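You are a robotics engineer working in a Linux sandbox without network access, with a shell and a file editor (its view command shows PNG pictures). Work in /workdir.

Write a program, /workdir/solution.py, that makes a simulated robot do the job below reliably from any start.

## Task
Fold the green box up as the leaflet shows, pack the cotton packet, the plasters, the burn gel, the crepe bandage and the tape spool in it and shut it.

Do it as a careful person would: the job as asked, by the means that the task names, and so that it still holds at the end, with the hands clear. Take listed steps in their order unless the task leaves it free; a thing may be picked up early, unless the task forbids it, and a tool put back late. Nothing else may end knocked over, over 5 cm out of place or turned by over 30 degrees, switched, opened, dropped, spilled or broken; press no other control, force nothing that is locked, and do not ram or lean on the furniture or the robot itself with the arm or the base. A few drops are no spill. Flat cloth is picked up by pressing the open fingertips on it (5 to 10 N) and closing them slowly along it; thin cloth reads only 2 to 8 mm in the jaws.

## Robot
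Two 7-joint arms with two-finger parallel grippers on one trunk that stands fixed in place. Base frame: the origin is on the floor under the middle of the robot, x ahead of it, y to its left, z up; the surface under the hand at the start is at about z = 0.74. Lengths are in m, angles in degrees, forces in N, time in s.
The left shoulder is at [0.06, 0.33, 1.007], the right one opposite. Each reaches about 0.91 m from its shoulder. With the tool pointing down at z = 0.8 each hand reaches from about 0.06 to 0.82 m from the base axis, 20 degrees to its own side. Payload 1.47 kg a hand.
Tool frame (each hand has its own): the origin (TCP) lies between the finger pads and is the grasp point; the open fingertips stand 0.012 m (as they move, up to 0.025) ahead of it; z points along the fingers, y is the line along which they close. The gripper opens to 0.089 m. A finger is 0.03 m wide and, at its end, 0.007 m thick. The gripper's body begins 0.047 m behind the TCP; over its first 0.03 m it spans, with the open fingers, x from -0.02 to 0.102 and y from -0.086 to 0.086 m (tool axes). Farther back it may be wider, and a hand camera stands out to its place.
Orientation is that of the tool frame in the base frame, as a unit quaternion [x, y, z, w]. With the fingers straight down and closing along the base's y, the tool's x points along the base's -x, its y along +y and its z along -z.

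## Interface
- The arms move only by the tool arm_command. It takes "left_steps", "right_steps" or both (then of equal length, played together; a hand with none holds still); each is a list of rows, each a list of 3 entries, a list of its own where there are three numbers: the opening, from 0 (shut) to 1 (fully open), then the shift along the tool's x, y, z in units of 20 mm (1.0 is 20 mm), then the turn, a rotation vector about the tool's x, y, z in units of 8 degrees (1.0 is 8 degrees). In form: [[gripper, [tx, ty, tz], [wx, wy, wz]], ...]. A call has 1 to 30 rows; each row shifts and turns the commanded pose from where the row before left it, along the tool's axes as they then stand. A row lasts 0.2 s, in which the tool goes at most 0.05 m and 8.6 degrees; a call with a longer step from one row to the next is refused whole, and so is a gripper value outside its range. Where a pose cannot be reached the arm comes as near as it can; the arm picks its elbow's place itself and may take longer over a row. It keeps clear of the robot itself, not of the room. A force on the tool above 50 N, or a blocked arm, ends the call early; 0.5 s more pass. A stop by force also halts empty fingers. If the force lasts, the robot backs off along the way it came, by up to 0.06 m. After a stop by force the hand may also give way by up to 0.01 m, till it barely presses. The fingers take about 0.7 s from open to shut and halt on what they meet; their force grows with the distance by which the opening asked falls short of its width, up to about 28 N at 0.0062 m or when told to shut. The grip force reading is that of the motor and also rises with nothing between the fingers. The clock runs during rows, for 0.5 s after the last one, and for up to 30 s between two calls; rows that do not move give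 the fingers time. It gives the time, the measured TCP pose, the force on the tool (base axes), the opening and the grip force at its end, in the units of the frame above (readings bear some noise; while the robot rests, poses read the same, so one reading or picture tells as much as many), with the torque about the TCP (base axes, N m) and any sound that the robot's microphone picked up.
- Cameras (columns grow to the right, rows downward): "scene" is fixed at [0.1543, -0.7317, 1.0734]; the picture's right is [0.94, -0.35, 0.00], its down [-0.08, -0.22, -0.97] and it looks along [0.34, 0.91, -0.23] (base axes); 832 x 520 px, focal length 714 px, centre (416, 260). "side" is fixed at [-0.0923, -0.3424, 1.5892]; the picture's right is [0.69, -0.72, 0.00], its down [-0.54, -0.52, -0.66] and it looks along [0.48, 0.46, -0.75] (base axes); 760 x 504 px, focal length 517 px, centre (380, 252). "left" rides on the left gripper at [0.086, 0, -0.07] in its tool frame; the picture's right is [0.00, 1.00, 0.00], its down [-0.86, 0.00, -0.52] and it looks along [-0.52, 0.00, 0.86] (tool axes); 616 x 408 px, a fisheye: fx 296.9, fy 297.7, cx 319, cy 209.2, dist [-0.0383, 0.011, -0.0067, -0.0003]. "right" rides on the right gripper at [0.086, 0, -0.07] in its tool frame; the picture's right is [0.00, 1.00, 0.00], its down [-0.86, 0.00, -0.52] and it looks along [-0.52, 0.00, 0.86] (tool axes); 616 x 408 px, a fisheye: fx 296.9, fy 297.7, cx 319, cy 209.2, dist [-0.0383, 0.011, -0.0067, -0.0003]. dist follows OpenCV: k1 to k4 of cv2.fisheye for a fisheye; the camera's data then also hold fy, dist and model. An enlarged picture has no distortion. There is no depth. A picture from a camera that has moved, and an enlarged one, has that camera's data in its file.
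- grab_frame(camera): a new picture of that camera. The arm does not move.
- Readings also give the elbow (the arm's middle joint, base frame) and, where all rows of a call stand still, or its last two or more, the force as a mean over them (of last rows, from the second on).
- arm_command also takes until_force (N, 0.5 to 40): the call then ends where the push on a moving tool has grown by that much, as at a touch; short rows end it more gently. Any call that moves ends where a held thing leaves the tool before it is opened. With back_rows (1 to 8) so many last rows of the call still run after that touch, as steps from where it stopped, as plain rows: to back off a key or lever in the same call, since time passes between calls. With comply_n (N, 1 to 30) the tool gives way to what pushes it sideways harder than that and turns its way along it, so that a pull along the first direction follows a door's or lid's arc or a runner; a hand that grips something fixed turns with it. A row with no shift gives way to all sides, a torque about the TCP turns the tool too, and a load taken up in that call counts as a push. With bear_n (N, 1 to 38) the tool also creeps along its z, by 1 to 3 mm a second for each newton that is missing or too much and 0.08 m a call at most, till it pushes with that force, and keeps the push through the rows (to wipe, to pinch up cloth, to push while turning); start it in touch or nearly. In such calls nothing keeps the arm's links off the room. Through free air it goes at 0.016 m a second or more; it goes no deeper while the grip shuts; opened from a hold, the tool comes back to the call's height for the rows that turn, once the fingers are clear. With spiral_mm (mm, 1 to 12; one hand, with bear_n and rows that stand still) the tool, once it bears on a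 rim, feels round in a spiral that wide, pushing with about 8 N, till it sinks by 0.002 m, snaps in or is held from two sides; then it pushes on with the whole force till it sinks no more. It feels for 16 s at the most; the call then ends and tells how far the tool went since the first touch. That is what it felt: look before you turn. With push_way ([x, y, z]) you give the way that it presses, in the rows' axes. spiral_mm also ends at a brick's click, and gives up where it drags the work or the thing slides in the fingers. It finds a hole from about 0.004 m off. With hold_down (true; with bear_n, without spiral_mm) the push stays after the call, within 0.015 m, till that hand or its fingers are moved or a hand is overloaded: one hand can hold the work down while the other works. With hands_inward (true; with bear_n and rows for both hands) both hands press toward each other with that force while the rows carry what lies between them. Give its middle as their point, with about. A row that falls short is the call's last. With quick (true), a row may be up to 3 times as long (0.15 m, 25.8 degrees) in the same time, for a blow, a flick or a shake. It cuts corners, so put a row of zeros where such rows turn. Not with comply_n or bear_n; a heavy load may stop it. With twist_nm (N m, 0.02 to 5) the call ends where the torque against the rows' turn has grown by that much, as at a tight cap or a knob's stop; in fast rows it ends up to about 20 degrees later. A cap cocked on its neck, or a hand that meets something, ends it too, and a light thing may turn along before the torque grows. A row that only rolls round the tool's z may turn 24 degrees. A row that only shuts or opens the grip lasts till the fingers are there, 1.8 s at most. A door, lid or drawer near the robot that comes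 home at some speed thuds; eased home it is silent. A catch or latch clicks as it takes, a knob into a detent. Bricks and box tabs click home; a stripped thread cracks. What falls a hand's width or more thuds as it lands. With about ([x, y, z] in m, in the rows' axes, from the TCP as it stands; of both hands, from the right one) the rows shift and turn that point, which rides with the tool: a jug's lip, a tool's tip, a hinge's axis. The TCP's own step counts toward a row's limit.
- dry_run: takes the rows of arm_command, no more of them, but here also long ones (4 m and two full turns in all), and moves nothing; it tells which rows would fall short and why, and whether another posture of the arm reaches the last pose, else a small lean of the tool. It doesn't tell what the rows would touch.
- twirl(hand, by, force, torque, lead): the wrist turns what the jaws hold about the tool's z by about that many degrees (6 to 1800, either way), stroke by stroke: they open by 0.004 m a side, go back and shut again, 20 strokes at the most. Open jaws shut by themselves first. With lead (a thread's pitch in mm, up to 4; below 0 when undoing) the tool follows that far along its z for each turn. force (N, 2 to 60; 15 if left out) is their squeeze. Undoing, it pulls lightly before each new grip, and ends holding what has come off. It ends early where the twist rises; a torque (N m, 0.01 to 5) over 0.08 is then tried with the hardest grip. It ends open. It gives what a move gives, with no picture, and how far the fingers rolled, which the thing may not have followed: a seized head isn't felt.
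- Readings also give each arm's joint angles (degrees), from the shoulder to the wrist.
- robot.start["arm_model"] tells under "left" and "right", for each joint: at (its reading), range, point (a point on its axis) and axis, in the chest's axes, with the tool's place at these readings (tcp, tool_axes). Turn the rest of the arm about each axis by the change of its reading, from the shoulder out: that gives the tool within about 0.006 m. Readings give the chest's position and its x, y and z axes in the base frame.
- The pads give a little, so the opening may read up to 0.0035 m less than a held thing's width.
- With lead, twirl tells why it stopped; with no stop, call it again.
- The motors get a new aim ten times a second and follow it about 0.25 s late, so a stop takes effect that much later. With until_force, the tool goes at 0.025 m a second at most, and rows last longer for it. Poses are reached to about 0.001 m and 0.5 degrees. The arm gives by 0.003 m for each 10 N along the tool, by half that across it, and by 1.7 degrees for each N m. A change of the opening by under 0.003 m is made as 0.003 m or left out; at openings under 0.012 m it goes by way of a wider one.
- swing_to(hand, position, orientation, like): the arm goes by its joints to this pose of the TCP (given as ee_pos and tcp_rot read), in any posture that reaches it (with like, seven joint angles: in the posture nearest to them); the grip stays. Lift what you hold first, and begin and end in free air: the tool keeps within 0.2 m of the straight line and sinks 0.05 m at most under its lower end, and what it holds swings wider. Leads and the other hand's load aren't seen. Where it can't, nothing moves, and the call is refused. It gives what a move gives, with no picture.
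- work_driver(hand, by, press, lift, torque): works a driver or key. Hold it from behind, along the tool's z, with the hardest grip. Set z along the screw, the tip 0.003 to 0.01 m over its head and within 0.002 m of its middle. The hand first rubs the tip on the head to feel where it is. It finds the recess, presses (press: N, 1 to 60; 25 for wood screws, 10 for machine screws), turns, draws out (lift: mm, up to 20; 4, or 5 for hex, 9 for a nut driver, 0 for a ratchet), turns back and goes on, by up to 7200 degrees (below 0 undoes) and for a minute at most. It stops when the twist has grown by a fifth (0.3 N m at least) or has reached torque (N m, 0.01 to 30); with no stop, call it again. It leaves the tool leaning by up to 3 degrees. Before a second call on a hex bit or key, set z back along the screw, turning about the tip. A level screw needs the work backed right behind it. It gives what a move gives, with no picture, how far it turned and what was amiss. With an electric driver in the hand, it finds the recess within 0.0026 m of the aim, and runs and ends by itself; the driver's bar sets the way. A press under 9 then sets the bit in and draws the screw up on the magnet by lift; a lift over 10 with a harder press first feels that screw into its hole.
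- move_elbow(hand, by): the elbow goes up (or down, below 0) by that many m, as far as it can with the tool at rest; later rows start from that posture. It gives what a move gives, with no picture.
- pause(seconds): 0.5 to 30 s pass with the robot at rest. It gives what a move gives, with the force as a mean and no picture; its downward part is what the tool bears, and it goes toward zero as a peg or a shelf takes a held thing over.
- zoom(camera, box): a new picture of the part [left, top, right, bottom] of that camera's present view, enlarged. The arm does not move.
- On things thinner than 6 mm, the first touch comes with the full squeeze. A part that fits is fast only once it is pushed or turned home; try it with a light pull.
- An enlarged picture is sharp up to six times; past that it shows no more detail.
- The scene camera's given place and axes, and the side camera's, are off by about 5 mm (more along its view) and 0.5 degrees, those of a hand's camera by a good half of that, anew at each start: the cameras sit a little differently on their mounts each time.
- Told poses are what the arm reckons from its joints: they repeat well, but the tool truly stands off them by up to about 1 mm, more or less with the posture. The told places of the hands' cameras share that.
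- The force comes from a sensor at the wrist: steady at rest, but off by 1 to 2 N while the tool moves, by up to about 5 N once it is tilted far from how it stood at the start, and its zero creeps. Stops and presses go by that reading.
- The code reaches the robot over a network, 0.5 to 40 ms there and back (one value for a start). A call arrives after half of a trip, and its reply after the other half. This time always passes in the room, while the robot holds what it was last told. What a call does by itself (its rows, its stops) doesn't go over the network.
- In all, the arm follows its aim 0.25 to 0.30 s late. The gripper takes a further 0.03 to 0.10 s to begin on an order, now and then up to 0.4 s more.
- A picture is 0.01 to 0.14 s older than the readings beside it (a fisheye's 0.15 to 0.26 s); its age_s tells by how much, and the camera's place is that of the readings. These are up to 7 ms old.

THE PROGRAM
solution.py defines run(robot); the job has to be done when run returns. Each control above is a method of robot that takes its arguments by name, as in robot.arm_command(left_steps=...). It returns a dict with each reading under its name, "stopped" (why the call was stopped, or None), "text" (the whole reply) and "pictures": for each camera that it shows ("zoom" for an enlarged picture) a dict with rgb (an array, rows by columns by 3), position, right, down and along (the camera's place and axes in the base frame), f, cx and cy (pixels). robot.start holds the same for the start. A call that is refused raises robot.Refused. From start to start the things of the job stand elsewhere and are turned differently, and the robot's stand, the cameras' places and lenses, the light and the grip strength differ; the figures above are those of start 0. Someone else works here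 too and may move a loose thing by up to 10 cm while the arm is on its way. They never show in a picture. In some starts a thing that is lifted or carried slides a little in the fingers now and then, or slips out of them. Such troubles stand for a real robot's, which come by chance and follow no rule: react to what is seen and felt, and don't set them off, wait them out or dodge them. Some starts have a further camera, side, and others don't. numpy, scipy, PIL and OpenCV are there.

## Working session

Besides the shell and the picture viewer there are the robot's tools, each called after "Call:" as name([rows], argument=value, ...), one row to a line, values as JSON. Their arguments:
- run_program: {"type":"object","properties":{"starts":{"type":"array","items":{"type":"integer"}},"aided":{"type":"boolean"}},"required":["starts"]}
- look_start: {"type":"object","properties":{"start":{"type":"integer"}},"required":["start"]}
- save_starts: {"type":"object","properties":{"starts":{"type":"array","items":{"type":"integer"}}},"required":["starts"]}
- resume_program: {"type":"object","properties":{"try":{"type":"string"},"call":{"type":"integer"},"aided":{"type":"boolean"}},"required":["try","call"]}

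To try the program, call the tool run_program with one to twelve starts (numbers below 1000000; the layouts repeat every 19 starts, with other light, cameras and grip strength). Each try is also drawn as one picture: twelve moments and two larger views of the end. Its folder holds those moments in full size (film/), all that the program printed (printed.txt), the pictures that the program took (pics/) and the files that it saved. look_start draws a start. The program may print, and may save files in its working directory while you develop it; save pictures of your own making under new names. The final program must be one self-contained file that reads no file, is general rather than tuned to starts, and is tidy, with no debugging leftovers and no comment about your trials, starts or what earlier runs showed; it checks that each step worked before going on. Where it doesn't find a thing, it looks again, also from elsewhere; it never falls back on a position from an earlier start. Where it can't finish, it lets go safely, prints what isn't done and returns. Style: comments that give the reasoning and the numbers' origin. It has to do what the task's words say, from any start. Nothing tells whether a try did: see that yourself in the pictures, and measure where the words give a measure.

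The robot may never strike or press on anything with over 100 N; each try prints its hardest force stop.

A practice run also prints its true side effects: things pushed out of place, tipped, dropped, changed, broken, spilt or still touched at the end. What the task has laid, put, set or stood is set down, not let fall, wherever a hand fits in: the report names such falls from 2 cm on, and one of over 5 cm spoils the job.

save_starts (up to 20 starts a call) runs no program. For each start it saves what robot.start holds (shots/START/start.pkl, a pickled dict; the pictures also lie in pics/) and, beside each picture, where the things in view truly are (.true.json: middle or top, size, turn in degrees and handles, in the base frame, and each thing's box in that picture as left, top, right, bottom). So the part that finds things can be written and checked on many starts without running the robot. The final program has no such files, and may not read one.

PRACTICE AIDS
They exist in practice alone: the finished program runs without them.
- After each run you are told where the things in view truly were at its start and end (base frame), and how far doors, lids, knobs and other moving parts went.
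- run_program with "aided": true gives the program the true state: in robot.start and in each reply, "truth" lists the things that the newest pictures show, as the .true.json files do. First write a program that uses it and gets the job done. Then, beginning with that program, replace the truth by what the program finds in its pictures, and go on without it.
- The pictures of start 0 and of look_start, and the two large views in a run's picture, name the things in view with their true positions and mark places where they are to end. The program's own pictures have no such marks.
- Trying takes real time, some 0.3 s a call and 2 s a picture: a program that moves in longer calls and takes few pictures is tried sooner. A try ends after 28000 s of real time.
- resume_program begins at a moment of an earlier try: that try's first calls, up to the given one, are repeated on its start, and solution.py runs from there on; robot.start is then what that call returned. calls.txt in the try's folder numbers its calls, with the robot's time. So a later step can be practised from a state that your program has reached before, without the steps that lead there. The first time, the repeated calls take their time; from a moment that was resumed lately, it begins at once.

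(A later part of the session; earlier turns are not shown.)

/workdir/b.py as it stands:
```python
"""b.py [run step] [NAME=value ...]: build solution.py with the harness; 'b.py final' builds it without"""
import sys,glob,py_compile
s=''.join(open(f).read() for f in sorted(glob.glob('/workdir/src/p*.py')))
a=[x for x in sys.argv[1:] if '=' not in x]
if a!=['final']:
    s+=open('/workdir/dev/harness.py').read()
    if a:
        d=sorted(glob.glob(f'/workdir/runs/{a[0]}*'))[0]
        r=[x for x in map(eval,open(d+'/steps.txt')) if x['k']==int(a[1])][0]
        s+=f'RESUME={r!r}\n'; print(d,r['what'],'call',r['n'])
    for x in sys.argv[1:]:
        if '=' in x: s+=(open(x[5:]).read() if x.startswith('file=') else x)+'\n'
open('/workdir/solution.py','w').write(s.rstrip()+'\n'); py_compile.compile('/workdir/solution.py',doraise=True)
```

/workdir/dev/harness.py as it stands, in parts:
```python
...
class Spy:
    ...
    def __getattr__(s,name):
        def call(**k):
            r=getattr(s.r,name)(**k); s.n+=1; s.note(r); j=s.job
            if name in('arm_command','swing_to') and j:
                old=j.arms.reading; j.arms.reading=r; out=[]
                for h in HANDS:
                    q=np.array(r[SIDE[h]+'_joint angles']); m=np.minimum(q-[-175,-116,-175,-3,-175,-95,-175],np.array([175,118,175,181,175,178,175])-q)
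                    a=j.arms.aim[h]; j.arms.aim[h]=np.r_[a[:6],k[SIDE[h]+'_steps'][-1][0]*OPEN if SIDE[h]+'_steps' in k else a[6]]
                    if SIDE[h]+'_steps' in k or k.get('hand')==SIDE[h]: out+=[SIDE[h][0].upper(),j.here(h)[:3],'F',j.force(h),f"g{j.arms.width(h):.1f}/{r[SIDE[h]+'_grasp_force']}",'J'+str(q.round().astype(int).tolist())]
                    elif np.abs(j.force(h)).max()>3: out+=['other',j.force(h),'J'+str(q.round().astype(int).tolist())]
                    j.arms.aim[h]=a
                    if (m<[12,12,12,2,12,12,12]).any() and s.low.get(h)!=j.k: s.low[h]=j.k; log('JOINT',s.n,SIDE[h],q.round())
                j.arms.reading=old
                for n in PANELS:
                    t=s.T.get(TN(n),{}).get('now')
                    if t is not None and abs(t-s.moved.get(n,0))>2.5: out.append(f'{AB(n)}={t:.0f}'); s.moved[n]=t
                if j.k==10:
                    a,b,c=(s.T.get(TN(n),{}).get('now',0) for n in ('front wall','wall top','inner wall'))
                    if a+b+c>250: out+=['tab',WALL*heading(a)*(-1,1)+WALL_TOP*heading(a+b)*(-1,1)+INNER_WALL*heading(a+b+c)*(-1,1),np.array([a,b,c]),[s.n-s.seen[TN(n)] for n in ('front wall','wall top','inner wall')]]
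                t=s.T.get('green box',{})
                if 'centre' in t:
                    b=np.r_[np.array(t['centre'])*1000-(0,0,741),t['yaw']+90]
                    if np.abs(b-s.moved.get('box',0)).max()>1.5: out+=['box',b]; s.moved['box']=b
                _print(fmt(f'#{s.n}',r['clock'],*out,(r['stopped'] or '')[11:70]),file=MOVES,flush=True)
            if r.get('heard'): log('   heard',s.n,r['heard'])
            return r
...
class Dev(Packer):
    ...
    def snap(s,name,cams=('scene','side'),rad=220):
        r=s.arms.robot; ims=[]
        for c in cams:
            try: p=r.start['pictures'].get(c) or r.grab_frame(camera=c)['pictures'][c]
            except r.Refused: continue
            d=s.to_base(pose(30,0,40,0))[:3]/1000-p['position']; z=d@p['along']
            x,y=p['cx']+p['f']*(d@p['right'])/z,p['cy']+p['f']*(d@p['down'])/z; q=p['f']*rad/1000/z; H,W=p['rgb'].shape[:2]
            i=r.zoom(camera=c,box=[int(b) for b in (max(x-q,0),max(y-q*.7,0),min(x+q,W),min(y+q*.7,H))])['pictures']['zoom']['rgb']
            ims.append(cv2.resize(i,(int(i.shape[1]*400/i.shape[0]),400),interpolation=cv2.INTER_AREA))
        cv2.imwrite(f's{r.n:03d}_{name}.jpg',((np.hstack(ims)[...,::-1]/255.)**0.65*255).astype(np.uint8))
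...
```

Call:
run_program(starts=[1007,1008,1009,1010,1011,1012,1013,1014,1015,1016])

```text
start 1007: the program ran to its end; ended at 849 s after 574 calls; force stops 0; side effects: aid bandage was dropped, not set down; crepe bandage was let fall 8 cm into its place; picture: runs/120_start1007/film.png
truly, at the start (base frame, m): green box middle [0.381, 0.213, 0.741], turned -107.0 degrees; cotton packet middle [0.455, -0.082, 0.761], turned -82.0 degrees; green box inside top [0.383, 0.213, 0.743], turned -107.0 degrees; plasters middle [0.373, -0.172, 0.759], turned -96.0 degrees; burn gel middle [0.265, -0.123, 0.76], turned -86.0 degrees; crepe bandage middle [0.455, -0.178, 0.761], turned -90.0 degrees; tape spool middle [0.358, -0.074, 0.758], turned -90.0 degrees; goods board middle [0.363, -0.124, 0.744], turned -90.0 degrees; green box back wall middle [0.48, 0.183, 0.741], turned to -0.0 degrees (shut 90.0, open 0.0); green box right side middle [0.345, 0.095, 0.741], turned to 0.0 degrees (shut 90.0, open 0.0); green box right back ear middle [0.443, 0.065, 0.741], turned to 0.0 degrees (shut 90.0, open 0.0); green box left side middle [0.418, 0.331, 0.741], turned to 0.0 degrees (shut 90.0, open 0.0); green box left back ear middle [0.516, 0.3, 0.741], turned to 0.0 degrees (shut 90.0, open 0.0); green box front wall middle [0.283, 0.244, 0.741], turned to -0.0 degrees (shut 90.0, open 0.0); green box lid middle [0.574, 0.153, 0.741], turned to 0.0 degrees (shut 90.0, open 0.0); green box wall top middle [0.254, 0.253, 0.741], turned to -0.0 degrees (shut 90.0, open 0.0)
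truly, at the end (base frame, m): green box middle [0.392, 0.157, 0.741], turned -90.0 degrees; cotton packet middle [0.371, 0.211, 0.755], turned 0.0 degrees; green box inside top [0.393, 0.157, 0.743], turned -90.0 degrees; plasters middle [0.368, 0.095, 0.753], turned -1.0 degrees; burn gel middle [0.381, 0.151, 0.754], turned 10.0 degrees; tape spool middle [0.434, 0.11, 0.752], turned -21.0 degrees; green box left lid wing middle [0.396, 0.249, 0.774], turned to 89.5 degrees (shut 90.0, open 0.0); green box right lid wing middle [0.396, 0.064, 0.774], turned to 89.1 degrees (shut 90.0, open 0.0); green box left side middle [0.392, 0.253, 0.768], turned to 91.3 degrees (shut 90.0, open 0.0); green box right side middle [0.392, 0.061, 0.768], turned to 90.7 degrees (shut 90.0, open 0.0); green box left back ear middle [0.465, 0.223, 0.767], turned to 89.5 degrees (shut 90.0, open 0.0); green box right back ear middle [0.465, 0.09, 0.768], turned to 89.5 degrees (shut 90.0, open 0.0); goods board middle [0.363, -0.124, 0.744], turned -90.0 degrees; green box lid middle [0.399, 0.157, 0.794], turned to 92.5 degrees (shut 90.0, open 0.0); green box back wall middle [0.47, 0.157, 0.768], turned to 87.6 degrees (shut 90.0, open 0.0); green box left front ear middle [0.318, 0.223, 0.767], turned to 89.6 degrees (shut 90.0, open 0.0)
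truly, parts that move: green box back wall turns from 90 (shut) to 0 (open) degrees: -0 at the start, -0.1 to 87.6 on the way, 87.6 at the end; green box right side turns from 90 (shut) to 0 (open) degrees: 0 at the start, 0 to 156.4 on the way, 90.7 at the end; green box right back ear turns from 90 (shut) to 0 (open) degrees: 0 at the start, -64.1 to 166.1 on the way, 89.5 at the end; green box left side turns from 90 (shut) to 0 (open) degrees: 0 at the start, 0 to 157.7 on the way, 91.3 at the end; green box left back ear turns from 90 (shut) to 0 (open) degrees: 0 at the start, -68.2 to 165.3 on the way, 89.5 at the end; green box front wall turns from 90 (shut) to 0 (open) degrees: -0 at the start, -0 to 90.6 on the way, 89.5 at the end; green box lid turns from 90 (shut) to 0 (open) degrees: 0 at the start, -0.4 to 92.5 on the way, 92.5 at the end; green box wall top turns from 90 (shut) to 0 (open) degrees: -0 at the start, -0 to 97.8 on the way, 91.4 at the end
The box is folded, packed and shut.

start 1008: the program ran to its end; ended at 861 s after 602 calls; force stops 0; side effects: none; picture: runs/120_start1008/film.png
truly, at the start (base frame, m): green box middle [0.397, 0.182, 0.741], turned -103.0 degrees; cotton packet middle [0.515, -0.05, 0.761], turned -78.0 degrees; green box inside top [0.399, 0.181, 0.743], turned -103.0 degrees; plasters middle [0.439, -0.146, 0.759], turned -92.0 degrees; burn gel middle [0.328, -0.105, 0.76], turned -82.0 degrees; crepe bandage middle [0.521, -0.146, 0.761], turned -86.0 degrees; tape spool middle [0.417, -0.049, 0.758], turned -86.0 degrees; green box left back ear middle [0.524, 0.279, 0.741], turned to 0.0 degrees (shut 90.0, open 0.0); green box left lid wing middle [0.621, 0.245, 0.741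], turned to 0.0 degrees (shut 90.0, open 0.0); goods board middle [0.426, -0.098, 0.744], turned -86.0 degrees; green box left side middle [0.424, 0.302, 0.741], turned to -0.0 degrees (shut 90.0, open 0.0); green box back wall middle [0.498, 0.158, 0.741], turned to -0.0 degrees (shut 90.0, open 0.0); green box lid middle [0.593, 0.137, 0.741], turned to 0.0 degrees (shut 90.0, open 0.0); box leaflet middle [0.676, 0.557, 0.873], turned -90.0 degrees; green box right back ear middle [0.469, 0.039, 0.741], turned to 0.0 degrees (shut 90.0, open 0.0); green box lid flap middle [0.684, 0.116, 0.741], turned to 0.0 degrees (shut 90.0, open 0.0)
truly, at the end (base frame, m): green box middle [0.391, 0.156, 0.741], turned -90.0 degrees; cotton packet middle [0.371, 0.21, 0.755], turned 0.0 degrees; green box inside top [0.393, 0.156, 0.743], turned -90.0 degrees; plasters middle [0.368, 0.093, 0.753], turned 0.0 degrees; burn gel middle [0.38, 0.151, 0.754], turned 10.0 degrees; crepe bandage middle [0.437, 0.205, 0.755], turned 16.0 degrees; tape spool middle [0.434, 0.108, 0.752], turned -17.0 degrees; green box left lid wing middle [0.396, 0.248, 0.773], turned to 90.7 degrees (shut 90.0, open 0.0); green box right lid wing middle [0.395, 0.064, 0.773], turned to 90.0 degrees (shut 90.0, open 0.0); goods board middle [0.426, -0.098, 0.744], turned -86.0 degrees; green box left side middle [0.391, 0.252, 0.768], turned to 91.3 degrees (shut 90.0, open 0.0); green box right side middle [0.391, 0.06, 0.768], turned to 90.9 degrees (shut 90.0, open 0.0); green box left back ear middle [0.465, 0.223, 0.767], turned to 89.5 degrees (shut 90.0, open 0.0); green box right back ear middle [0.465, 0.089, 0.768], turned to 89.5 degrees (shut 90.0, open 0.0); green box lid middle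 [0.398, 0.156, 0.793], turned to 93.2 degrees (shut 90.0, open 0.0); green box back wall middle [0.469, 0.156, 0.768], turned to 87.7 degrees (shut 90.0, open 0.0)
truly, parts that move: green box left back ear turns from 90 (shut) to 0 (open) degrees: 0 at the start, -68.3 to 165 on the way, 89.5 at the end; green box left lid wing turns from 90 (shut) to 0 (open) degrees: 0 at the start, 0 to 154.5 on the way, 90.7 at the end; green box left side turns from 90 (shut) to 0 (open) degrees: -0 at the start, -0 to 157.7 on the way, 91.3 at the end; green box back wall turns from 90 (shut) to 0 (open) degrees: -0 at the start, -0.1 to 87.7 on the way, 87.7 at the end; green box lid turns from 90 (shut) to 0 (open) degrees: 0 at the start, -0.4 to 93.2 on the way, 93.2 at the end; green box right back ear turns from 90 (shut) to 0 (open) degrees: 0 at the start, -68.1 to 167 on the way, 89.5 at the end; green box lid flap turns from 90 (shut) to 0 (open) degrees: 0 at the start, 0 to 105.4 on the way, 86.5 at the end; green box left front ear turns from 90 (shut) to 0 (open) degrees: -0 at the start, -68.3 to 162.5 on the way, 89.6 at the end
Trouble with packing the cotton packet: the fingers found no room beside it
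The box is folded, packed and shut.

start 1009: the program ran to its end; ended at 880 s after 599 calls; force stops 0; side effects: none; picture: runs/120_start1009/film.png
truly, at the start (base frame, m): green box middle [0.379, 0.145, 0.741], turned -91.0 degrees; cotton packet middle [0.493, -0.08, 0.761], turned -84.0 degrees; green box inside top [0.381, 0.145, 0.743], turned -91.0 degrees; plasters middle [0.408, -0.167, 0.759], turned -98.0 degrees; burn gel middle [0.302, -0.114, 0.76], turned -88.0 degrees; crepe bandage middle [0.49, -0.176, 0.761], turned -92.0 degrees; tape spool middle [0.397, -0.068, 0.758], turned -92.0 degrees; goods board middle [0.4, -0.118, 0.744], turned -92.0 degrees; green box right side middle [0.377, 0.022, 0.741], turned to 0.0 degrees (shut 90.0, open 0.0); green box front wall middle [0.276, 0.147, 0.741], turned to -0.0 degrees (shut 90.0, open 0.0); green box back wall middle [0.482, 0.143, 0.741], turned to -0.0 degrees (shut 90.0, open 0.0); green box wall top middle [0.246, 0.148, 0.741], turned to -0.0 degrees (shut 90.0, open 0.0); green box right front ear middle [0.274, 0.024, 0.741], turned to -0.0 degrees (shut 90.0, open 0.0); green box right back ear middle [0.479, 0.02, 0.741], turned to 0.0 degrees (shut 90.0, open 0.0); green box left side middle [0.381, 0.268, 0.741], turned to 0.0 degrees (shut 90.0, open 0.0); green box inner wall middle [0.217, 0.148, 0.741], turned to -0.0 degrees (shut 90.0, open 0.0)
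truly, at the end (base frame, m): green box middle [0.392, 0.156, 0.741], turned -90.0 degrees; cotton packet middle [0.37, 0.21, 0.755], turned 1.0 degrees; green box inside top [0.394, 0.156, 0.743], turned -90.0 degrees; plasters middle [0.368, 0.092, 0.753], turned 0.0 degrees; burn gel middle [0.378, 0.151, 0.754], turned 10.0 degrees; crepe bandage middle [0.435, 0.207, 0.755], turned 4.0 degrees; tape spool middle [0.435, 0.109, 0.752], turned -24.0 degrees; green box left lid wing middle [0.396, 0.248, 0.774], turned to 90.1 degrees (shut 90.0, open 0.0); green box right lid wing middle [0.396, 0.064, 0.774], turned to 88.7 degrees (shut 90.0, open 0.0); green box left side middle [0.392, 0.252, 0.768], turned to 91.3 degrees (shut 90.0, open 0.0); green box right side middle [0.392, 0.06, 0.768], turned to 90.8 degrees (shut 90.0, open 0.0); green box left back ear middle [0.466, 0.222, 0.767], turned to 89.5 degrees (shut 90.0, open 0.0); green box right back ear middle [0.465, 0.089, 0.768], turned to 89.5 degrees (shut 90.0, open 0.0); goods board middle [0.4, -0.118, 0.744], turned -92.0 degrees; green box lid middle [0.399, 0.156, 0.794], turned to 92.4 degrees (shut 90.0, open 0.0); green box back wall middle [0.47, 0.156, 0.768], turned to 87.6 degrees (shut 90.0, open 0.0)
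truly, parts that move: green box right side turns from 90 (shut) to 0 (open) degrees: 0 at the start, 0 to 155.4 on the way, 90.8 at the end; green box front wall turns from 90 (shut) to 0 (open) degrees: -0 at the start, -0 to 90.6 on the way, 89.5 at the end; green box back wall turns from 90 (shut) to 0 (open) degrees: -0 at the start, -0.5 to 87.6 on the way, 87.6 at the end; green box wall top turns from 90 (shut) to 0 (open) degrees: -0 at the start, -0 to 97.8 on the way, 93.3 at the end; green box right front ear turns from 90 (shut) to 0 (open) degrees: -0 at the start, -60.7 to 163.2 on the way, 89.6 at the end; green box right back ear turns from 90 (shut) to 0 (open) degrees: 0 at the start, -60.7 to 168.1 on the way, 89.5 at the end; green box left side turns from 90 (shut) to 0 (open) degrees: 0 at the start, 0 to 157.5 on the way, 91.3 at the end; green box inner wall turns from 90 (shut) to 0 (open) degrees: -0 at the start, -0.6 to 107.8 on the way, 85.9 at the end
Trouble with packing the cotton packet: the fingers found no room beside it
The box is folded, packed and shut.

start 1010: the program ran to its end; ended at 868 s after 593 calls; force stops 0; side effects: none; picture: runs/120_start1010/film.png
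truly, at the start (base frame, m): green box middle [0.381, 0.203, 0.741], turned -112.0 degrees; cotton packet middle [0.506, -0.071, 0.761], turned -82.0 degrees; green box inside top [0.383, 0.202, 0.743], turned -112.0 degrees; plasters middle [0.424, -0.162, 0.759], turned -96.0 degrees; burn gel middle [0.316, -0.115, 0.76], turned -86.0 degrees; crepe bandage middle [0.506, -0.167, 0.761], turned -90.0 degrees; tape spool middle [0.409, -0.064, 0.758], turned -90.0 degrees; green box back wall middle [0.477, 0.165, 0.741], turned to -0.0 degrees (shut 90.0, open 0.0); green box left back ear middle [0.522, 0.279, 0.741], turned to 0.0 degrees (shut 90.0, open 0.0); green box left side middle [0.427, 0.317, 0.741], turned to 0.0 degrees (shut 90.0, open 0.0); green box lid middle [0.568, 0.129, 0.741], turned to 0.0 degrees (shut 90.0, open 0.0); green box left lid wing middle [0.613, 0.232, 0.741], turned to 0.0 degrees (shut 90.0, open 0.0); green box right back ear middle [0.431, 0.051, 0.741], turned to 0.0 degrees (shut 90.0, open 0.0); green box right side middle [0.336, 0.088, 0.741], turned to 0.0 degrees (shut 90.0, open 0.0); green box front wall middle [0.285, 0.241, 0.741], turned to -0.0 degrees (shut 90.0, open 0.0); green box left front ear middle [0.331, 0.355, 0.741], turned to -0.0 degrees (shut 90.0, open 0.0)
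truly, at the end (base frame, m): green box middle [0.392, 0.156, 0.741], turned -90.0 degrees; cotton packet middle [0.371, 0.209, 0.755], turned 0.0 degrees; green box inside top [0.394, 0.156, 0.743], turned -90.0 degrees; burn gel middle [0.38, 0.151, 0.754], turned 10.0 degrees; tape spool middle [0.434, 0.109, 0.752], turned -20.0 degrees; green box left lid wing middle [0.396, 0.248, 0.774], turned to 90.2 degrees (shut 90.0, open 0.0); green box right lid wing middle [0.396, 0.064, 0.774], turned to 89.7 degrees (shut 90.0, open 0.0); green box left side middle [0.393, 0.252, 0.768], turned to 91.3 degrees (shut 90.0, open 0.0); green box right side middle [0.392, 0.06, 0.768], turned to 90.6 degrees (shut 90.0, open 0.0); green box left back ear middle [0.466, 0.223, 0.767], turned to 89.5 degrees (shut 90.0, open 0.0); goods board middle [0.414, -0.114, 0.744], turned -90.0 degrees; green box right back ear middle [0.465, 0.089, 0.768], turned to 89.5 degrees (shut 90.0, open 0.0); green box lid middle [0.399, 0.156, 0.794], turned to 92.6 degrees (shut 90.0, open 0.0); green box back wall middle [0.47, 0.156, 0.768], turned to 87.6 degrees (shut 90.0, open 0.0); green box left front ear middle [0.319, 0.223, 0.767], turned to 89.6 degrees (shut 90.0, open 0.0); green box right front ear middle [0.319, 0.09, 0.768], turned to 89.6 degrees (shut 90.0, open 0.0)
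truly, parts that move: green box back wall turns from 90 (shut) to 0 (open) degrees: -0 at the start, -0.2 to 87.6 on the way, 87.6 at the end; green box left back ear turns from 90 (shut) to 0 (open) degrees: 0 at the start, -65.9 to 166.1 on the way, 89.5 at the end; green box left side turns from 90 (shut) to 0 (open) degrees: 0 at the start, 0 to 157 on the way, 91.3 at the end; green box lid turns from 90 (shut) to 0 (open) degrees: 0 at the start, -0.4 to 92.6 on the way, 92.6 at the end; green box left lid wing turns from 90 (shut) to 0 (open) degrees: 0 at the start, 0 to 153.5 on the way, 90.2 at the end; green box right back ear turns from 90 (shut) to 0 (open) degrees: 0 at the start, -68.2 to 167.1 on the way, 89.5 at the end; green box right side turns from 90 (shut) to 0 (open) degrees: 0 at the start, 0 to 157.7 on the way, 90.6 at the end; green box front wall turns from 90 (shut) to 0 (open) degrees: -0 at the start, -0 to 90.6 on the way, 89.5 at the end
Trouble with packing the cotton packet: the fingers found no room beside it
The box is folded, packed and shut.

start 1011: the program ran to its end; ended at 825 s after 573 calls; force stops 0; side effects: none; picture: runs/120_start1011/film.png
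truly, at the start (base frame, m): green box middle [0.405, 0.203, 0.741], turned -107.0 degrees; cotton packet middle [0.503, -0.071, 0.761], turned -77.0 degrees; green box inside top [0.407, 0.202, 0.743], turned -107.0 degrees; plasters middle [0.429, -0.168, 0.759], turned -91.0 degrees; burn gel middle [0.317, -0.13, 0.76], turned -81.0 degrees; crepe bandage middle [0.512, -0.166, 0.761], turned -85.0 degrees; tape spool middle [0.406, -0.072, 0.758], turned -85.0 degrees; goods board middle [0.415, -0.121, 0.744], turned -85.0 degrees; green box back wall middle [0.504, 0.172, 0.741], turned to -0.0 degrees (shut 90.0, open 0.0); green box right side middle [0.369, 0.085, 0.741], turned to 0.0 degrees (shut 90.0, open 0.0); green box right back ear middle [0.467, 0.055, 0.741], turned to 0.0 degrees (shut 90.0, open 0.0); green box front wall middle [0.306, 0.233, 0.741], turned to -0.0 degrees (shut 90.0, open 0.0); green box left side middle [0.441, 0.32, 0.741], turned to 0.0 degrees (shut 90.0, open 0.0); green box left back ear middle [0.539, 0.29, 0.741], turned to 0.0 degrees (shut 90.0, open 0.0); green box lid middle [0.597, 0.144, 0.741], turned to 0.0 degrees (shut 90.0, open 0.0); green box right front ear middle [0.271, 0.115, 0.741], turned to -0.0 degrees (shut 90.0, open 0.0)
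truly, at the end (base frame, m): green box middle [0.392, 0.155, 0.741], turned -90.0 degrees; cotton packet middle [0.371, 0.211, 0.755], turned 0.0 degrees; green box inside top [0.394, 0.155, 0.743], turned -90.0 degrees; burn gel middle [0.381, 0.15, 0.754], turned 9.0 degrees; tape spool middle [0.435, 0.107, 0.752], turned -15.0 degrees; green box left lid wing middle [0.397, 0.247, 0.774], turned to 89.6 degrees (shut 90.0, open 0.0); green box right lid wing middle [0.396, 0.063, 0.774], turned to 90.6 degrees (shut 90.0, open 0.0); green box left side middle [0.393, 0.251, 0.768], turned to 91.3 degrees (shut 90.0, open 0.0); green box left back ear middle [0.466, 0.221, 0.767], turned to 89.5 degrees (shut 90.0, open 0.0); green box right side middle [0.392, 0.059, 0.768], turned to 90.9 degrees (shut 90.0, open 0.0); green box right back ear middle [0.465, 0.088, 0.768], turned to 89.5 degrees (shut 90.0, open 0.0); goods board middle [0.415, -0.121, 0.744], turned -85.0 degrees; green box lid middle [0.4, 0.155, 0.794], turned to 92.7 degrees (shut 90.0, open 0.0); green box back wall middle [0.47, 0.155, 0.768], turned to 87.6 degrees (shut 90.0, open 0.0); green box left front ear middle [0.32, 0.222, 0.767], turned to 89.6 degrees (shut 90.0, open 0.0); green box right front ear middle [0.319, 0.089, 0.768], turned to 89.6 degrees (shut 90.0, open 0.0)
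truly, parts that move: green box back wall turns from 90 (shut) to 0 (open) degrees: -0 at the start, -0 to 87.6 on the way, 87.6 at the end; green box right side turns from 90 (shut) to 0 (open) degrees: 0 at the start, 0 to 156.7 on the way, 90.9 at the end; green box right back ear turns from 90 (shut) to 0 (open) degrees: 0 at the start, -64.9 to 166.4 on the way, 89.5 at the end; green box front wall turns from 90 (shut) to 0 (open) degrees: -0 at the start, -0 to 90.6 on the way, 89.5 at the end; green box left side turns from 90 (shut) to 0 (open) degrees: 0 at the start, 0 to 157.8 on the way, 91.3 at the end; green box left back ear turns from 90 (shut) to 0 (open) degrees: 0 at the start, -68.4 to 165.7 on the way, 89.5 at the end; green box lid turns from 90 (shut) to 0 (open) degrees: 0 at the start, -0.4 to 92.7 on the way, 92.7 at the end; green box right front ear turns from 90 (shut) to 0 (open) degrees: -0 at the start, -65 to 164.2 on the way, 89.6 at the end
The box is folded, packed and shut.

start 1012: the program ran to its end; ended at 812 s after 566 calls; force stops 0; side effects: none; picture: runs/120_start1012/film.png
truly, at the start (base frame, m): green box middle [0.42, 0.165, 0.741], turned -105.0 degrees; cotton packet middle [0.515, -0.048, 0.761], turned -73.0 degrees; green box inside top [0.421, 0.164, 0.743], turned -105.0 degrees; plasters middle [0.447, -0.15, 0.759], turned -87.0 degrees; burn gel middle [0.333, -0.119, 0.76], turned -77.0 degrees; crepe bandage middle [0.529, -0.143, 0.761], turned -81.0 degrees; tape spool middle [0.418, -0.055, 0.758], turned -81.0 degrees; green box back wall middle [0.52, 0.138, 0.741], turned to 0.0 degrees (shut 90.0, open 0.0); goods board middle [0.43, -0.104, 0.744], turned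 -81.0 degrees; green box front wall middle [0.32, 0.191, 0.741], turned to -0.0 degrees (shut 90.0, open 0.0); green box left side middle [0.451, 0.284, 0.741], turned to -0.0 degrees (shut 90.0, open 0.0); green box right side middle [0.388, 0.045, 0.741], turned to -0.0 degrees (shut 90.0, open 0.0); green box wall top middle [0.291, 0.199, 0.741], turned to -0.0 degrees (shut 90.0, open 0.0); green box left back ear middle [0.55, 0.257, 0.741], turned to 0.0 degrees (shut 90.0, open 0.0); green box right back ear middle [0.487, 0.019, 0.741], turned to -0.0 degrees (shut 90.0, open 0.0); green box left front ear middle [0.352, 0.31, 0.741], turned to -0.0 degrees (shut 90.0, open 0.0)
truly, at the end (base frame, m): green box middle [0.393, 0.156, 0.741], turned -90.0 degrees; cotton packet middle [0.371, 0.21, 0.755], turned 0.0 degrees; green box inside top [0.394, 0.156, 0.743], turned -90.0 degrees; plasters middle [0.368, 0.093, 0.753], turned 0.0 degrees; burn gel middle [0.381, 0.149, 0.754], turned 10.0 degrees; crepe bandage middle [0.438, 0.205, 0.755], turned 21.0 degrees; tape spool middle [0.435, 0.109, 0.752], turned -11.0 degrees; green box left lid wing middle [0.396, 0.248, 0.774], turned to 91.1 degrees (shut 90.0, open 0.0); green box right lid wing middle [0.397, 0.064, 0.774], turned to 89.5 degrees (shut 90.0, open 0.0); goods board middle [0.43, -0.104, 0.744], turned -81.0 degrees; green box left side middle [0.392, 0.252, 0.768], turned to 91.2 degrees (shut 90.0, open 0.0); green box right side middle [0.393, 0.06, 0.768], turned to 90.7 degrees (shut 90.0, open 0.0); green box right back ear middle [0.466, 0.089, 0.768], turned to 89.5 degrees (shut 90.0, open 0.0); green box lid middle [0.4, 0.156, 0.794], turned to 92.9 degrees (shut 90.0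, open 0.0); green box back wall middle [0.47, 0.156, 0.768], turned to 87.6 degrees (shut 90.0, open 0.0); green box left front ear middle [0.319, 0.222, 0.767], turned to 89.6 degrees (shut 90.0, open 0.0)
truly, parts that move: green box back wall turns from 90 (shut) to 0 (open) degrees: 0 at the start, -0.1 to 87.6 on the way, 87.6 at the end; green box front wall turns from 90 (shut) to 0 (open) degrees: -0 at the start, -0 to 90.6 on the way, 89.5 at the end; green box left side turns from 90 (shut) to 0 (open) degrees: -0 at the start, -0 to 157.6 on the way, 91.2 at the end; green box right side turns from 90 (shut) to 0 (open) degrees: -0 at the start, -0 to 157.5 on the way, 90.7 at the end; green box wall top turns from 90 (shut) to 0 (open) degrees: -0 at the start, -0 to 97.7 on the way, 93.4 at the end; green box left back ear turns from 90 (shut) to 0 (open) degrees: 0 at the start, -68 to 165.1 on the way, 89.5 at the end; green box right back ear turns from 90 (shut) to 0 (open) degrees: -0 at the start, -67.6 to 168.1 on the way, 89.5 at the end; green box left front ear turns from 90 (shut) to 0 (open) degrees: -0 at the start, -68.1 to 162.3 on the way, 89.6 at the end
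The box is folded, packed and shut.

start 1013: the program ran to its end; ended at 866 s after 601 calls; force stops 0; side effects: none; picture: runs/120_start1013/film.png
truly, at the start (base frame, m): green box middle [0.379, 0.168, 0.741], turned -107.0 degrees; cotton packet middle [0.465, -0.063, 0.761], turned -71.0 degrees; green box inside top [0.381, 0.167, 0.743], turned -107.0 degrees; plasters middle [0.401, -0.166, 0.759], turned -85.0 degrees; burn gel middle [0.286, -0.139, 0.76], turned -75.0 degrees; crepe bandage middle [0.483, -0.157, 0.761], turned -79.0 degrees; tape spool middle [0.368, -0.073, 0.758], turned -79.0 degrees; green box back wall middle [0.478, 0.137, 0.741], turned to -0.0 degrees (shut 90.0, open 0.0); green box left back ear middle [0.514, 0.254, 0.741], turned to 0.0 degrees (shut 90.0, open 0.0); green box left side middle [0.416, 0.285, 0.741], turned to -0.0 degrees (shut 90.0, open 0.0); green box right back ear middle [0.44, 0.02, 0.741], turned to 0.0 degrees (shut 90.0, open 0.0); green box right side middle [0.342, 0.05, 0.741], turned to 0.0 degrees (shut 90.0, open 0.0); green box lid middle [0.571, 0.107, 0.741], turned to 0.0 degrees (shut 90.0, open 0.0); green box front wall middle [0.281, 0.198, 0.741], turned to -0.0 degrees (shut 90.0, open 0.0); green box left lid wing middle [0.608, 0.213, 0.741], turned to 0.0 degrees (shut 90.0, open 0.0); green box right lid wing middle [0.541, -0.001, 0.741], turned to -0.0 degrees (shut 90.0, open 0.0)
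truly, at the end (base frame, m): green box middle [0.392, 0.155, 0.741], turned -90.0 degrees; cotton packet middle [0.372, 0.21, 0.755], turned 0.0 degrees; green box inside top [0.394, 0.155, 0.743], turned -90.0 degrees; plasters middle [0.368, 0.094, 0.753], turned -1.0 degrees; burn gel middle [0.383, 0.15, 0.754], turned 10.0 degrees; crepe bandage middle [0.439, 0.205, 0.755], turned 78.0 degrees; tape spool middle [0.435, 0.107, 0.752], turned -10.0 degrees; green box left lid wing middle [0.397, 0.247, 0.774], turned to 90.2 degrees (shut 90.0, open 0.0); green box right lid wing middle [0.395, 0.063, 0.774], turned to 89.8 degrees (shut 90.0, open 0.0); green box left side middle [0.393, 0.251, 0.768], turned to 91.4 degrees (shut 90.0, open 0.0); green box right side middle [0.391, 0.059, 0.768], turned to 90.6 degrees (shut 90.0, open 0.0); green box left back ear middle [0.466, 0.222, 0.767], turned to 89.5 degrees (shut 90.0, open 0.0); green box right back ear middle [0.465, 0.088, 0.768], turned to 89.5 degrees (shut 90.0, open 0.0); goods board middle [0.382, -0.121, 0.744], turned -79.0 degrees; green box lid middle [0.399, 0.155, 0.794], turned to 92.6 degrees (shut 90.0, open 0.0); green box back wall middle [0.47, 0.155, 0.768], turned to 87.6 degrees (shut 90.0, open 0.0)
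truly, parts that move: green box back wall turns from 90 (shut) to 0 (open) degrees: -0 at the start, -0.3 to 87.6 on the way, 87.6 at the end; green box left back ear turns from 90 (shut) to 0 (open) degrees: 0 at the start, -68.4 to 164.6 on the way, 89.5 at the end; green box left side turns from 90 (shut) to 0 (open) degrees: -0 at the start, -0 to 157.8 on the way, 91.4 at the end; green box right back ear turns from 90 (shut) to 0 (open) degrees: 0 at the start, -67.5 to 168 on the way, 89.5 at the end; green box right side turns from 90 (shut) to 0 (open) degrees: 0 at the start, 0 to 157.5 on the way, 90.6 at the end; green box lid turns from 90 (shut) to 0 (open) degrees: 0 at the start, -0.4 to 92.6 on the way, 92.6 at the end; green box front wall turns from 90 (shut) to 0 (open) degrees: -0 at the start, -0 to 90.6 on the way, 89.5 at the end; green box left lid wing turns from 90 (shut) to 0 (open) degrees: 0 at the start, 0 to 153.4 on the way, 90.2 at the end
Trouble with packing the crepe bandage: it slipped out of the fingers
The box is folded, packed and shut.

start 1014: the program ran to its end; ended at 827 s after 576 calls; force stops 0; side effects: none; picture: runs/120_start1014/film.png
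truly, at the start (base frame, m): green box middle [0.374, 0.158, 0.741], turned -100.0 degrees; cotton packet middle [0.473, -0.076, 0.761], turned -88.0 degrees; green box inside top [0.376, 0.158, 0.743], turned -100.0 degrees; plasters middle [0.382, -0.158, 0.759], turned -102.0 degrees; burn gel middle [0.279, -0.1, 0.76], turned -92.0 degrees; crepe bandage middle [0.463, -0.172, 0.761], turned -96.0 degrees; tape spool middle [0.377, -0.059, 0.758], turned -96.0 degrees; goods board middle [0.377, -0.109, 0.744], turned -96.0 degrees; green box back wall middle [0.476, 0.141, 0.741], turned to -0.0 degrees (shut 90.0, open 0.0); green box left side middle [0.395, 0.28, 0.741], turned to 0.0 degrees (shut 90.0, open 0.0); green box left back ear middle [0.496, 0.262, 0.741], turned to 0.0 degrees (shut 90.0, open 0.0); green box front wall middle [0.272, 0.176, 0.741], turned to -0.0 degrees (shut 90.0, open 0.0); green box lid middle [0.572, 0.124, 0.741], turned to 0.0 degrees (shut 90.0, open 0.0); green box right side middle [0.353, 0.037, 0.741], turned to 0.0 degrees (shut 90.0, open 0.0); green box right back ear middle [0.454, 0.02, 0.741], turned to 0.0 degrees (shut 90.0, open 0.0); green box left lid wing middle [0.595, 0.234, 0.741], turned to 0.0 degrees (shut 90.0, open 0.0)
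truly, at the end (base frame, m): green box middle [0.392, 0.156, 0.741], turned -90.0 degrees; cotton packet middle [0.369, 0.209, 0.755], turned 0.0 degrees; green box inside top [0.394, 0.156, 0.743], turned -90.0 degrees; burn gel middle [0.38, 0.15, 0.754], turned 10.0 degrees; tape spool middle [0.435, 0.109, 0.752], turned -26.0 degrees; green box left lid wing middle [0.396, 0.248, 0.773], turned to 90.0 degrees (shut 90.0, open 0.0); green box right lid wing middle [0.397, 0.064, 0.773], turned to 90.0 degrees (shut 90.0, open 0.0); green box left side middle [0.392, 0.252, 0.768], turned to 91.3 degrees (shut 90.0, open 0.0); green box left back ear middle [0.465, 0.223, 0.767], turned to 89.5 degrees (shut 90.0, open 0.0); green box right side middle [0.393, 0.06, 0.768], turned to 90.7 degrees (shut 90.0, open 0.0); green box right back ear middle [0.466, 0.089, 0.768], turned to 89.5 degrees (shut 90.0, open 0.0); goods board middle [0.377, -0.109, 0.744], turned -96.0 degrees; green box lid middle [0.399, 0.156, 0.793], turned to 93.2 degrees (shut 90.0, open 0.0); green box back wall middle [0.47, 0.156, 0.768], turned to 87.7 degrees (shut 90.0, open 0.0); green box left front ear middle [0.318, 0.222, 0.767], turned to 89.6 degrees (shut 90.0, open 0.0); green box right front ear middle [0.319, 0.089, 0.768], turned to 89.6 degrees (shut 90.0, open 0.0)
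truly, parts that move: green box back wall turns from 90 (shut) to 0 (open) degrees: -0 at the start, -0.1 to 87.7 on the way, 87.7 at the end; green box left side turns from 90 (shut) to 0 (open) degrees: 0 at the start, 0 to 157.2 on the way, 91.3 at the end; green box left back ear turns from 90 (shut) to 0 (open) degrees: 0 at the start, -66.4 to 165.1 on the way, 89.5 at the end; green box front wall turns from 90 (shut) to 0 (open) degrees: -0 at the start, -0 to 90.6 on the way, 89.5 at the end; green box lid turns from 90 (shut) to 0 (open) degrees: 0 at the start, -0.4 to 93.2 on the way, 93.2 at the end; green box right side turns from 90 (shut) to 0 (open) degrees: 0 at the start, 0 to 158.5 on the way, 90.7 at the end; green box right back ear turns from 90 (shut) to 0 (open) degrees: 0 at the start, -70.6 to 167.7 on the way, 89.5 at the end; green box left lid wing turns from 90 (shut) to 0 (open) degrees: 0 at the start, 0 to 153.3 on the way, 90 at the end
The box is folded, packed and shut.

start 1015: the program ran to its end; ended at 942 s after 644 calls; force stops 2, the hardest at 50 N; side effects: none; picture: runs/120_start1015/film.png
truly, at the start (base frame, m): green box middle [0.396, 0.154, 0.741], turned -104.0 degrees; cotton packet middle [0.53, -0.088, 0.761], turned -89.0 degrees; green box inside top [0.398, 0.154, 0.743], turned -104.0 degrees; plasters middle [0.437, -0.167, 0.759], turned -103.0 degrees; burn gel middle [0.336, -0.107, 0.76], turned -93.0 degrees; crepe bandage middle [0.518, -0.183, 0.761], turned -97.0 degrees; tape spool middle [0.434, -0.068, 0.758], turned -97.0 degrees; green box back wall middle [0.497, 0.13, 0.741], turned to -0.0 degrees (shut 90.0, open 0.0); green box right side middle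 [0.367, 0.034, 0.741], turned to 0.0 degrees (shut 90.0, open 0.0); green box right back ear middle [0.467, 0.01, 0.741], turned to 0.0 degrees (shut 90.0, open 0.0); goods board middle [0.433, -0.118, 0.744], turned -97.0 degrees; green box left side middle [0.426, 0.274, 0.741], turned to 0.0 degrees (shut 90.0, open 0.0); green box left back ear middle [0.525, 0.249, 0.741], turned to 0.0 degrees (shut 90.0, open 0.0); green box lid middle [0.592, 0.106, 0.741], turned to 0.0 degrees (shut 90.0, open 0.0); green box front wall middle [0.296, 0.178, 0.741], turned to -0.0 degrees (shut 90.0, open 0.0); green box wall top middle [0.267, 0.185, 0.741], turned to -0.0 degrees (shut 90.0, open 0.0)
truly, at the end (base frame, m): green box middle [0.392, 0.156, 0.741], turned -90.0 degrees; cotton packet middle [0.371, 0.209, 0.755], turned 0.0 degrees; green box inside top [0.394, 0.156, 0.743], turned -90.0 degrees; plasters middle [0.368, 0.093, 0.753], turned -1.0 degrees; burn gel middle [0.382, 0.15, 0.754], turned 10.0 degrees; crepe bandage middle [0.437, 0.205, 0.755], turned 5.0 degrees; tape spool middle [0.434, 0.108, 0.752], turned -27.0 degrees; green box left lid wing middle [0.396, 0.247, 0.774], turned to 90.1 degrees (shut 90.0, open 0.0); green box right lid wing middle [0.396, 0.063, 0.774], turned to 89.3 degrees (shut 90.0, open 0.0); green box left side middle [0.392, 0.251, 0.768], turned to 91.3 degrees (shut 90.0, open 0.0); green box left back ear middle [0.466, 0.222, 0.767], turned to 89.5 degrees (shut 90.0, open 0.0); green box right side middle [0.392, 0.059, 0.768], turned to 90.7 degrees (shut 90.0, open 0.0); goods board middle [0.433, -0.118, 0.744], turned -97.0 degrees; green box right back ear middle [0.466, 0.089, 0.768], turned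 to 89.5 degrees (shut 90.0, open 0.0); green box lid middle [0.399, 0.156, 0.794], turned to 92.5 degrees (shut 90.0, open 0.0); green box back wall middle [0.47, 0.156, 0.768], turned to 87.6 degrees (shut 90.0, open 0.0)
truly, parts that move: green box back wall turns from 90 (shut) to 0 (open) degrees: -0 at the start, -0.1 to 87.6 on the way, 87.6 at the end; green box right side turns from 90 (shut) to 0 (open) degrees: 0 at the start, 0 to 158.6 on the way, 90.7 at the end; green box right back ear turns from 90 (shut) to 0 (open) degrees: 0 at the start, -70.9 to 169 on the way, 89.5 at the end; green box left side turns from 90 (shut) to 0 (open) degrees: 0 at the start, 0 to 157.7 on the way, 91.3 at the end; green box left back ear turns from 90 (shut) to 0 (open) degrees: 0 at the start, -68 to 164.8 on the way, 89.5 at the end; green box lid turns from 90 (shut) to 0 (open) degrees: 0 at the start, -0.5 to 92.5 on the way, 92.5 at the end; green box front wall turns from 90 (shut) to 0 (open) degrees: -0 at the start, -0 to 90.6 on the way, 89.5 at the end; green box wall top turns from 90 (shut) to 0 (open) degrees: -0 at the start, -0 to 97.6 on the way, 93.5 at the end
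Not right yet: raising the right side.
Trouble with raising the right side: stopped in row 29 (left hand): the force on the tool passed its limit at 50 N (the readings are from after the stop); the commanded pose is now the measured one
Trouble with raising the right side: stopped in row 29 (left hand): the force on the tool passed its limit at 50 N (the readings are from after the stop); the commanded pose is now the measured one
Trouble with packing the crepe bandage: it is no longer where it was
The box is folded, packed and shut.

start 1016: the program ran to its end; ended at 843 s after 574 calls; force stops 0; side effects: none; picture: runs/120_start1016/film.png
truly, at the start (base frame, m): green box middle [0.425, 0.153, 0.741], turned -107.0 degrees; cotton packet middle [0.506, -0.079, 0.761], turned -80.0 degrees; green box inside top [0.427, 0.152, 0.743], turned -107.0 degrees; plasters middle [0.427, -0.172, 0.759], turned -94.0 degrees; burn gel middle [0.318, -0.128, 0.76], turned -84.0 degrees; crepe bandage middle [0.51, -0.175, 0.761], turned -88.0 degrees; tape spool middle [0.409, -0.074, 0.758], turned -88.0 degrees; green box back wall middle [0.524, 0.122, 0.741], turned to -0.0 degrees (shut 90.0, open 0.0); green box front wall middle [0.326, 0.183, 0.741], turned to -0.0 degrees (shut 90.0, open 0.0); green box left side middle [0.461, 0.27, 0.741], turned to 0.0 degrees (shut 90.0, open 0.0); green box right side middle [0.389, 0.035, 0.741], turned to 0.0 degrees (shut 90.0, open 0.0); green box wall top middle [0.298, 0.192, 0.741], turned to -0.0 degrees (shut 90.0, open 0.0); green box left back ear middle [0.559, 0.24, 0.741], turned to 0.0 degrees (shut 90.0, open 0.0); green box right back ear middle [0.487, 0.005, 0.741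], turned to 0.0 degrees (shut 90.0, open 0.0); green box left front ear middle [0.363, 0.301, 0.741], turned to -0.0 degrees (shut 90.0, open 0.0); green box right front ear middle [0.291, 0.065, 0.741], turned to -0.0 degrees (shut 90.0, open 0.0)
truly, at the end (base frame, m): green box middle [0.393, 0.154, 0.741], turned -91.0 degrees; cotton packet middle [0.371, 0.209, 0.755], turned 0.0 degrees; green box inside top [0.395, 0.154, 0.743], turned -91.0 degrees; plasters middle [0.367, 0.092, 0.753], turned -1.0 degrees; burn gel middle [0.382, 0.148, 0.754], turned 9.0 degrees; crepe bandage middle [0.44, 0.203, 0.755], turned 14.0 degrees; tape spool middle [0.434, 0.106, 0.752], turned -18.0 degrees; green box left lid wing middle [0.398, 0.246, 0.774], turned to 89.3 degrees (shut 90.0, open 0.0); green box right lid wing middle [0.396, 0.062, 0.774], turned to 90.5 degrees (shut 90.0, open 0.0); green box left side middle [0.394, 0.25, 0.768], turned to 91.3 degrees (shut 90.0, open 0.0); green box right side middle [0.392, 0.058, 0.768], turned to 90.7 degrees (shut 90.0, open 0.0); green box left back ear middle [0.467, 0.219, 0.767], turned to 89.5 degrees (shut 90.0, open 0.0); green box right back ear middle [0.466, 0.086, 0.768], turned to 89.5 degrees (shut 90.0, open 0.0); goods board middle [0.416, -0.124, 0.744], turned -88.0 degrees; green box lid middle [0.4, 0.154, 0.794], turned to 92.6 degrees (shut 90.0, open 0.0); green box back wall middle [0.471, 0.153, 0.768], turned to 87.6 degrees (shut 90.0, open 0.0)
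truly, parts that move: green box back wall turns from 90 (shut) to 0 (open) degrees: -0 at the start, -0.3 to 87.6 on the way, 87.6 at the end; green box front wall turns from 90 (shut) to 0 (open) degrees: -0 at the start, -0 to 90.6 on the way, 89.5 at the end; green box left side turns from 90 (shut) to 0 (open) degrees: 0 at the start, 0 to 157 on the way, 91.3 at the end; green box right side turns from 90 (shut) to 0 (open) degrees: 0 at the start, 0 to 157.8 on the way, 90.7 at the end; green box wall top turns from 90 (shut) to 0 (open) degrees: -0 at the start, -0 to 97.7 on the way, 92.4 at the end; green box left back ear turns from 90 (shut) to 0 (open) degrees: 0 at the start, -65.8 to 165.3 on the way, 89.5 at the end; green box right back ear turns from 90 (shut) to 0 (open) degrees: 0 at the start, -68.4 to 166.9 on the way, 89.5 at the end; green box left front ear turns from 90 (shut) to 0 (open) degrees: -0 at the start, -65.8 to 164.2 on the way, 89.6 at the end
The box is folded, packed and shut.
```

```bash
cd /workdir && ls runs/120_start1007/pics | grep png | tail -50 | tr '\n' ' '; echo; sed -n 470,545p runs/120_start1007/calls.txt | sed 's/arm_command/a/; s/grab_frame/G/' | tr '\n' ';'; echo; echo; sed -n 50,150p runs/120_start1015/calls.txt | sed 's/arm_command/a/; s/grab_frame/G/' | tr '\n' ';'; python3 b.py
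```

```text
424_right.png 425_right.png 433_right.png 435_left.png 436_right.png 441_right.png 444_right.png 457_left.png 458_right.png 459_right.png 468_right.png 470_left.png 471_right.png 474_right.png 476_left.png 477_right.png 484_right.png 486_left.png 487_right.png 492_right.png 495_right.png 508_left.png 509_right.png 510_right.png 518_right.png 520_left.png 521_right.png 527_right.png 530_right.png 546_left.png 547_right.png 548_right.png 557_right.png 559_left.png 560_right.png 565_right.png 568_right.png 581_left.png 582_right.png 583_right.png 591_right.png 593_left.png 594_right.png 597_right.png 599_left.png 600_right.png 606_left.png 607_right.png 624_left.png 625_right.png 
470 685.9 s pause;471 685.9 s G;472 687.0 s pause;473 687.0 s G;474 687.1 s G;475 690.5 s a;476 691.7 s swing_to;477 692.7 s a;478 693.7 s pause;479 693.8 s G;480 695.6 s a;481 696.6 s pause;482 696.6 s G;483 700.1 s a;484 704.5 s a;485 705.9 s a;486 708.5 s a;487 709.9 s a;488 710.6 s a;489 712.0 s a;490 713.4 s a;491 714.2 s a;492 715.0 s a;493 716.1 s a;494 717.7 s a;495 718.7 s a;496 722.1 s a;497 723.1 s pause;498 723.1 s G;499 723.2 s G;500 723.6 s G;501 724.7 s a;502 727.1 s a;503 731.4 s a;504 732.4 s a;505 734.0 s a;506 740.0 s a;507 741.0 s pause;508 741.0 s G;509 742.1 s pause;510 742.2 s G;511 742.3 s G;512 746.5 s a;513 748.6 s swing_to;514 749.6 s a;515 750.7 s pause;516 750.7 s G;517 752.6 s a;518 753.7 s pause;519 753.7 s G;520 757.2 s a;521 762.1 s a;522 763.5 s a;523 766.1 s a;524 766.9 s a;525 768.2 s a;526 769.6 s a;527 770.6 s a;528 771.6 s a;529 775.0 s a;530 776.0 s pause;531 776.1 s G;532 776.2 s G;533 776.5 s G;534 777.6 s a;535 779.2 s a;536 783.6 s a;537 784.9 s a;538 786.5 s a;539 791.5 s a;540 792.5 s pause;541 792.6 s G;542 793.7 s pause;543 793.7 s G;544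 793.8 s G;545 795.7 s a;

50 80.2 s a;51 81.5 s a;52 82.5 s pause;53 82.5 s G;54 82.6 s G;55 86.5 s a;56 87.5 s pause;57 87.5 s G;58 87.6 s G;59 89.5 s a;60 90.7 s a;61 91.4 s a;62 92.2 s a;63 92.9 s a;64 94.7 s a;65 95.4 s a;66 96.2 s a;67 97.1 s a;68 97.9 s a;69 98.6 s a;70 100.6 s a;71 106.9 s a;72 117.4 s pause;73 119.2 s a;74 121.3 s a;75 122.5 s a;76 123.5 s pause;77 123.5 s G;78 123.7 s G;79 125.8 s a;80 126.8 s pause;81 126.8 s G;82 126.9 s G;83 128.8 s a;84 129.9 s a;85 130.7 s a;86 131.4 s a;87 133.2 s a;88 133.9 s a;89 134.7 s a;90 135.4 s a;91 136.3 s a;92 137.1 s a;93 139.1 s a;94 145.2 s a;95 146.2 s a;96 147.4 s a;97 150.0 s a;98 152.8 s a;99 154.3 s swing_to;100 156.3 s swing_to;101 159.2 s a;102 160.2 s pause;103 160.2 s G;104 160.3 s G;105 161.7 s a;106 162.7 s pause;107 162.7 s G;108 162.8 s G;109 164.7 s a;110 165.8 s a;111 166.6 s a;112 167.3 s a;113 173.6 s a;114 174.5 s a;115 175.8 s a;116 178.4 s a;117 181.1 s a;118 182.7 s swing_to;119 184.5 s swing_to;120 187.3 s a;121 188.3 s pause;122 188.4 s G;123 188.4 s G;124 190.3 s a;125 191.4 s a;126 192.2 s a;127 192.9 s a;128 193.7 s a;129 200.0 s a;130 210.5 s pause;131 212.4 s a;132 214.6 s a;133 215.8 s a;134 216.8 s pause;135 216.8 s G;136 216.8 s G;137 220.8 s a;138 221.8 s pause;139 221.8 s G;140 221.9 s G;141 223.7 s a;142 224.8 s a;143 226.2 s a;144 227.3 s a;145 228.5 s a;146 229.5 s pause;147 229.5 s G;148 229.6 s G;149 233.9 s a;150 234.9 s pause;
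```

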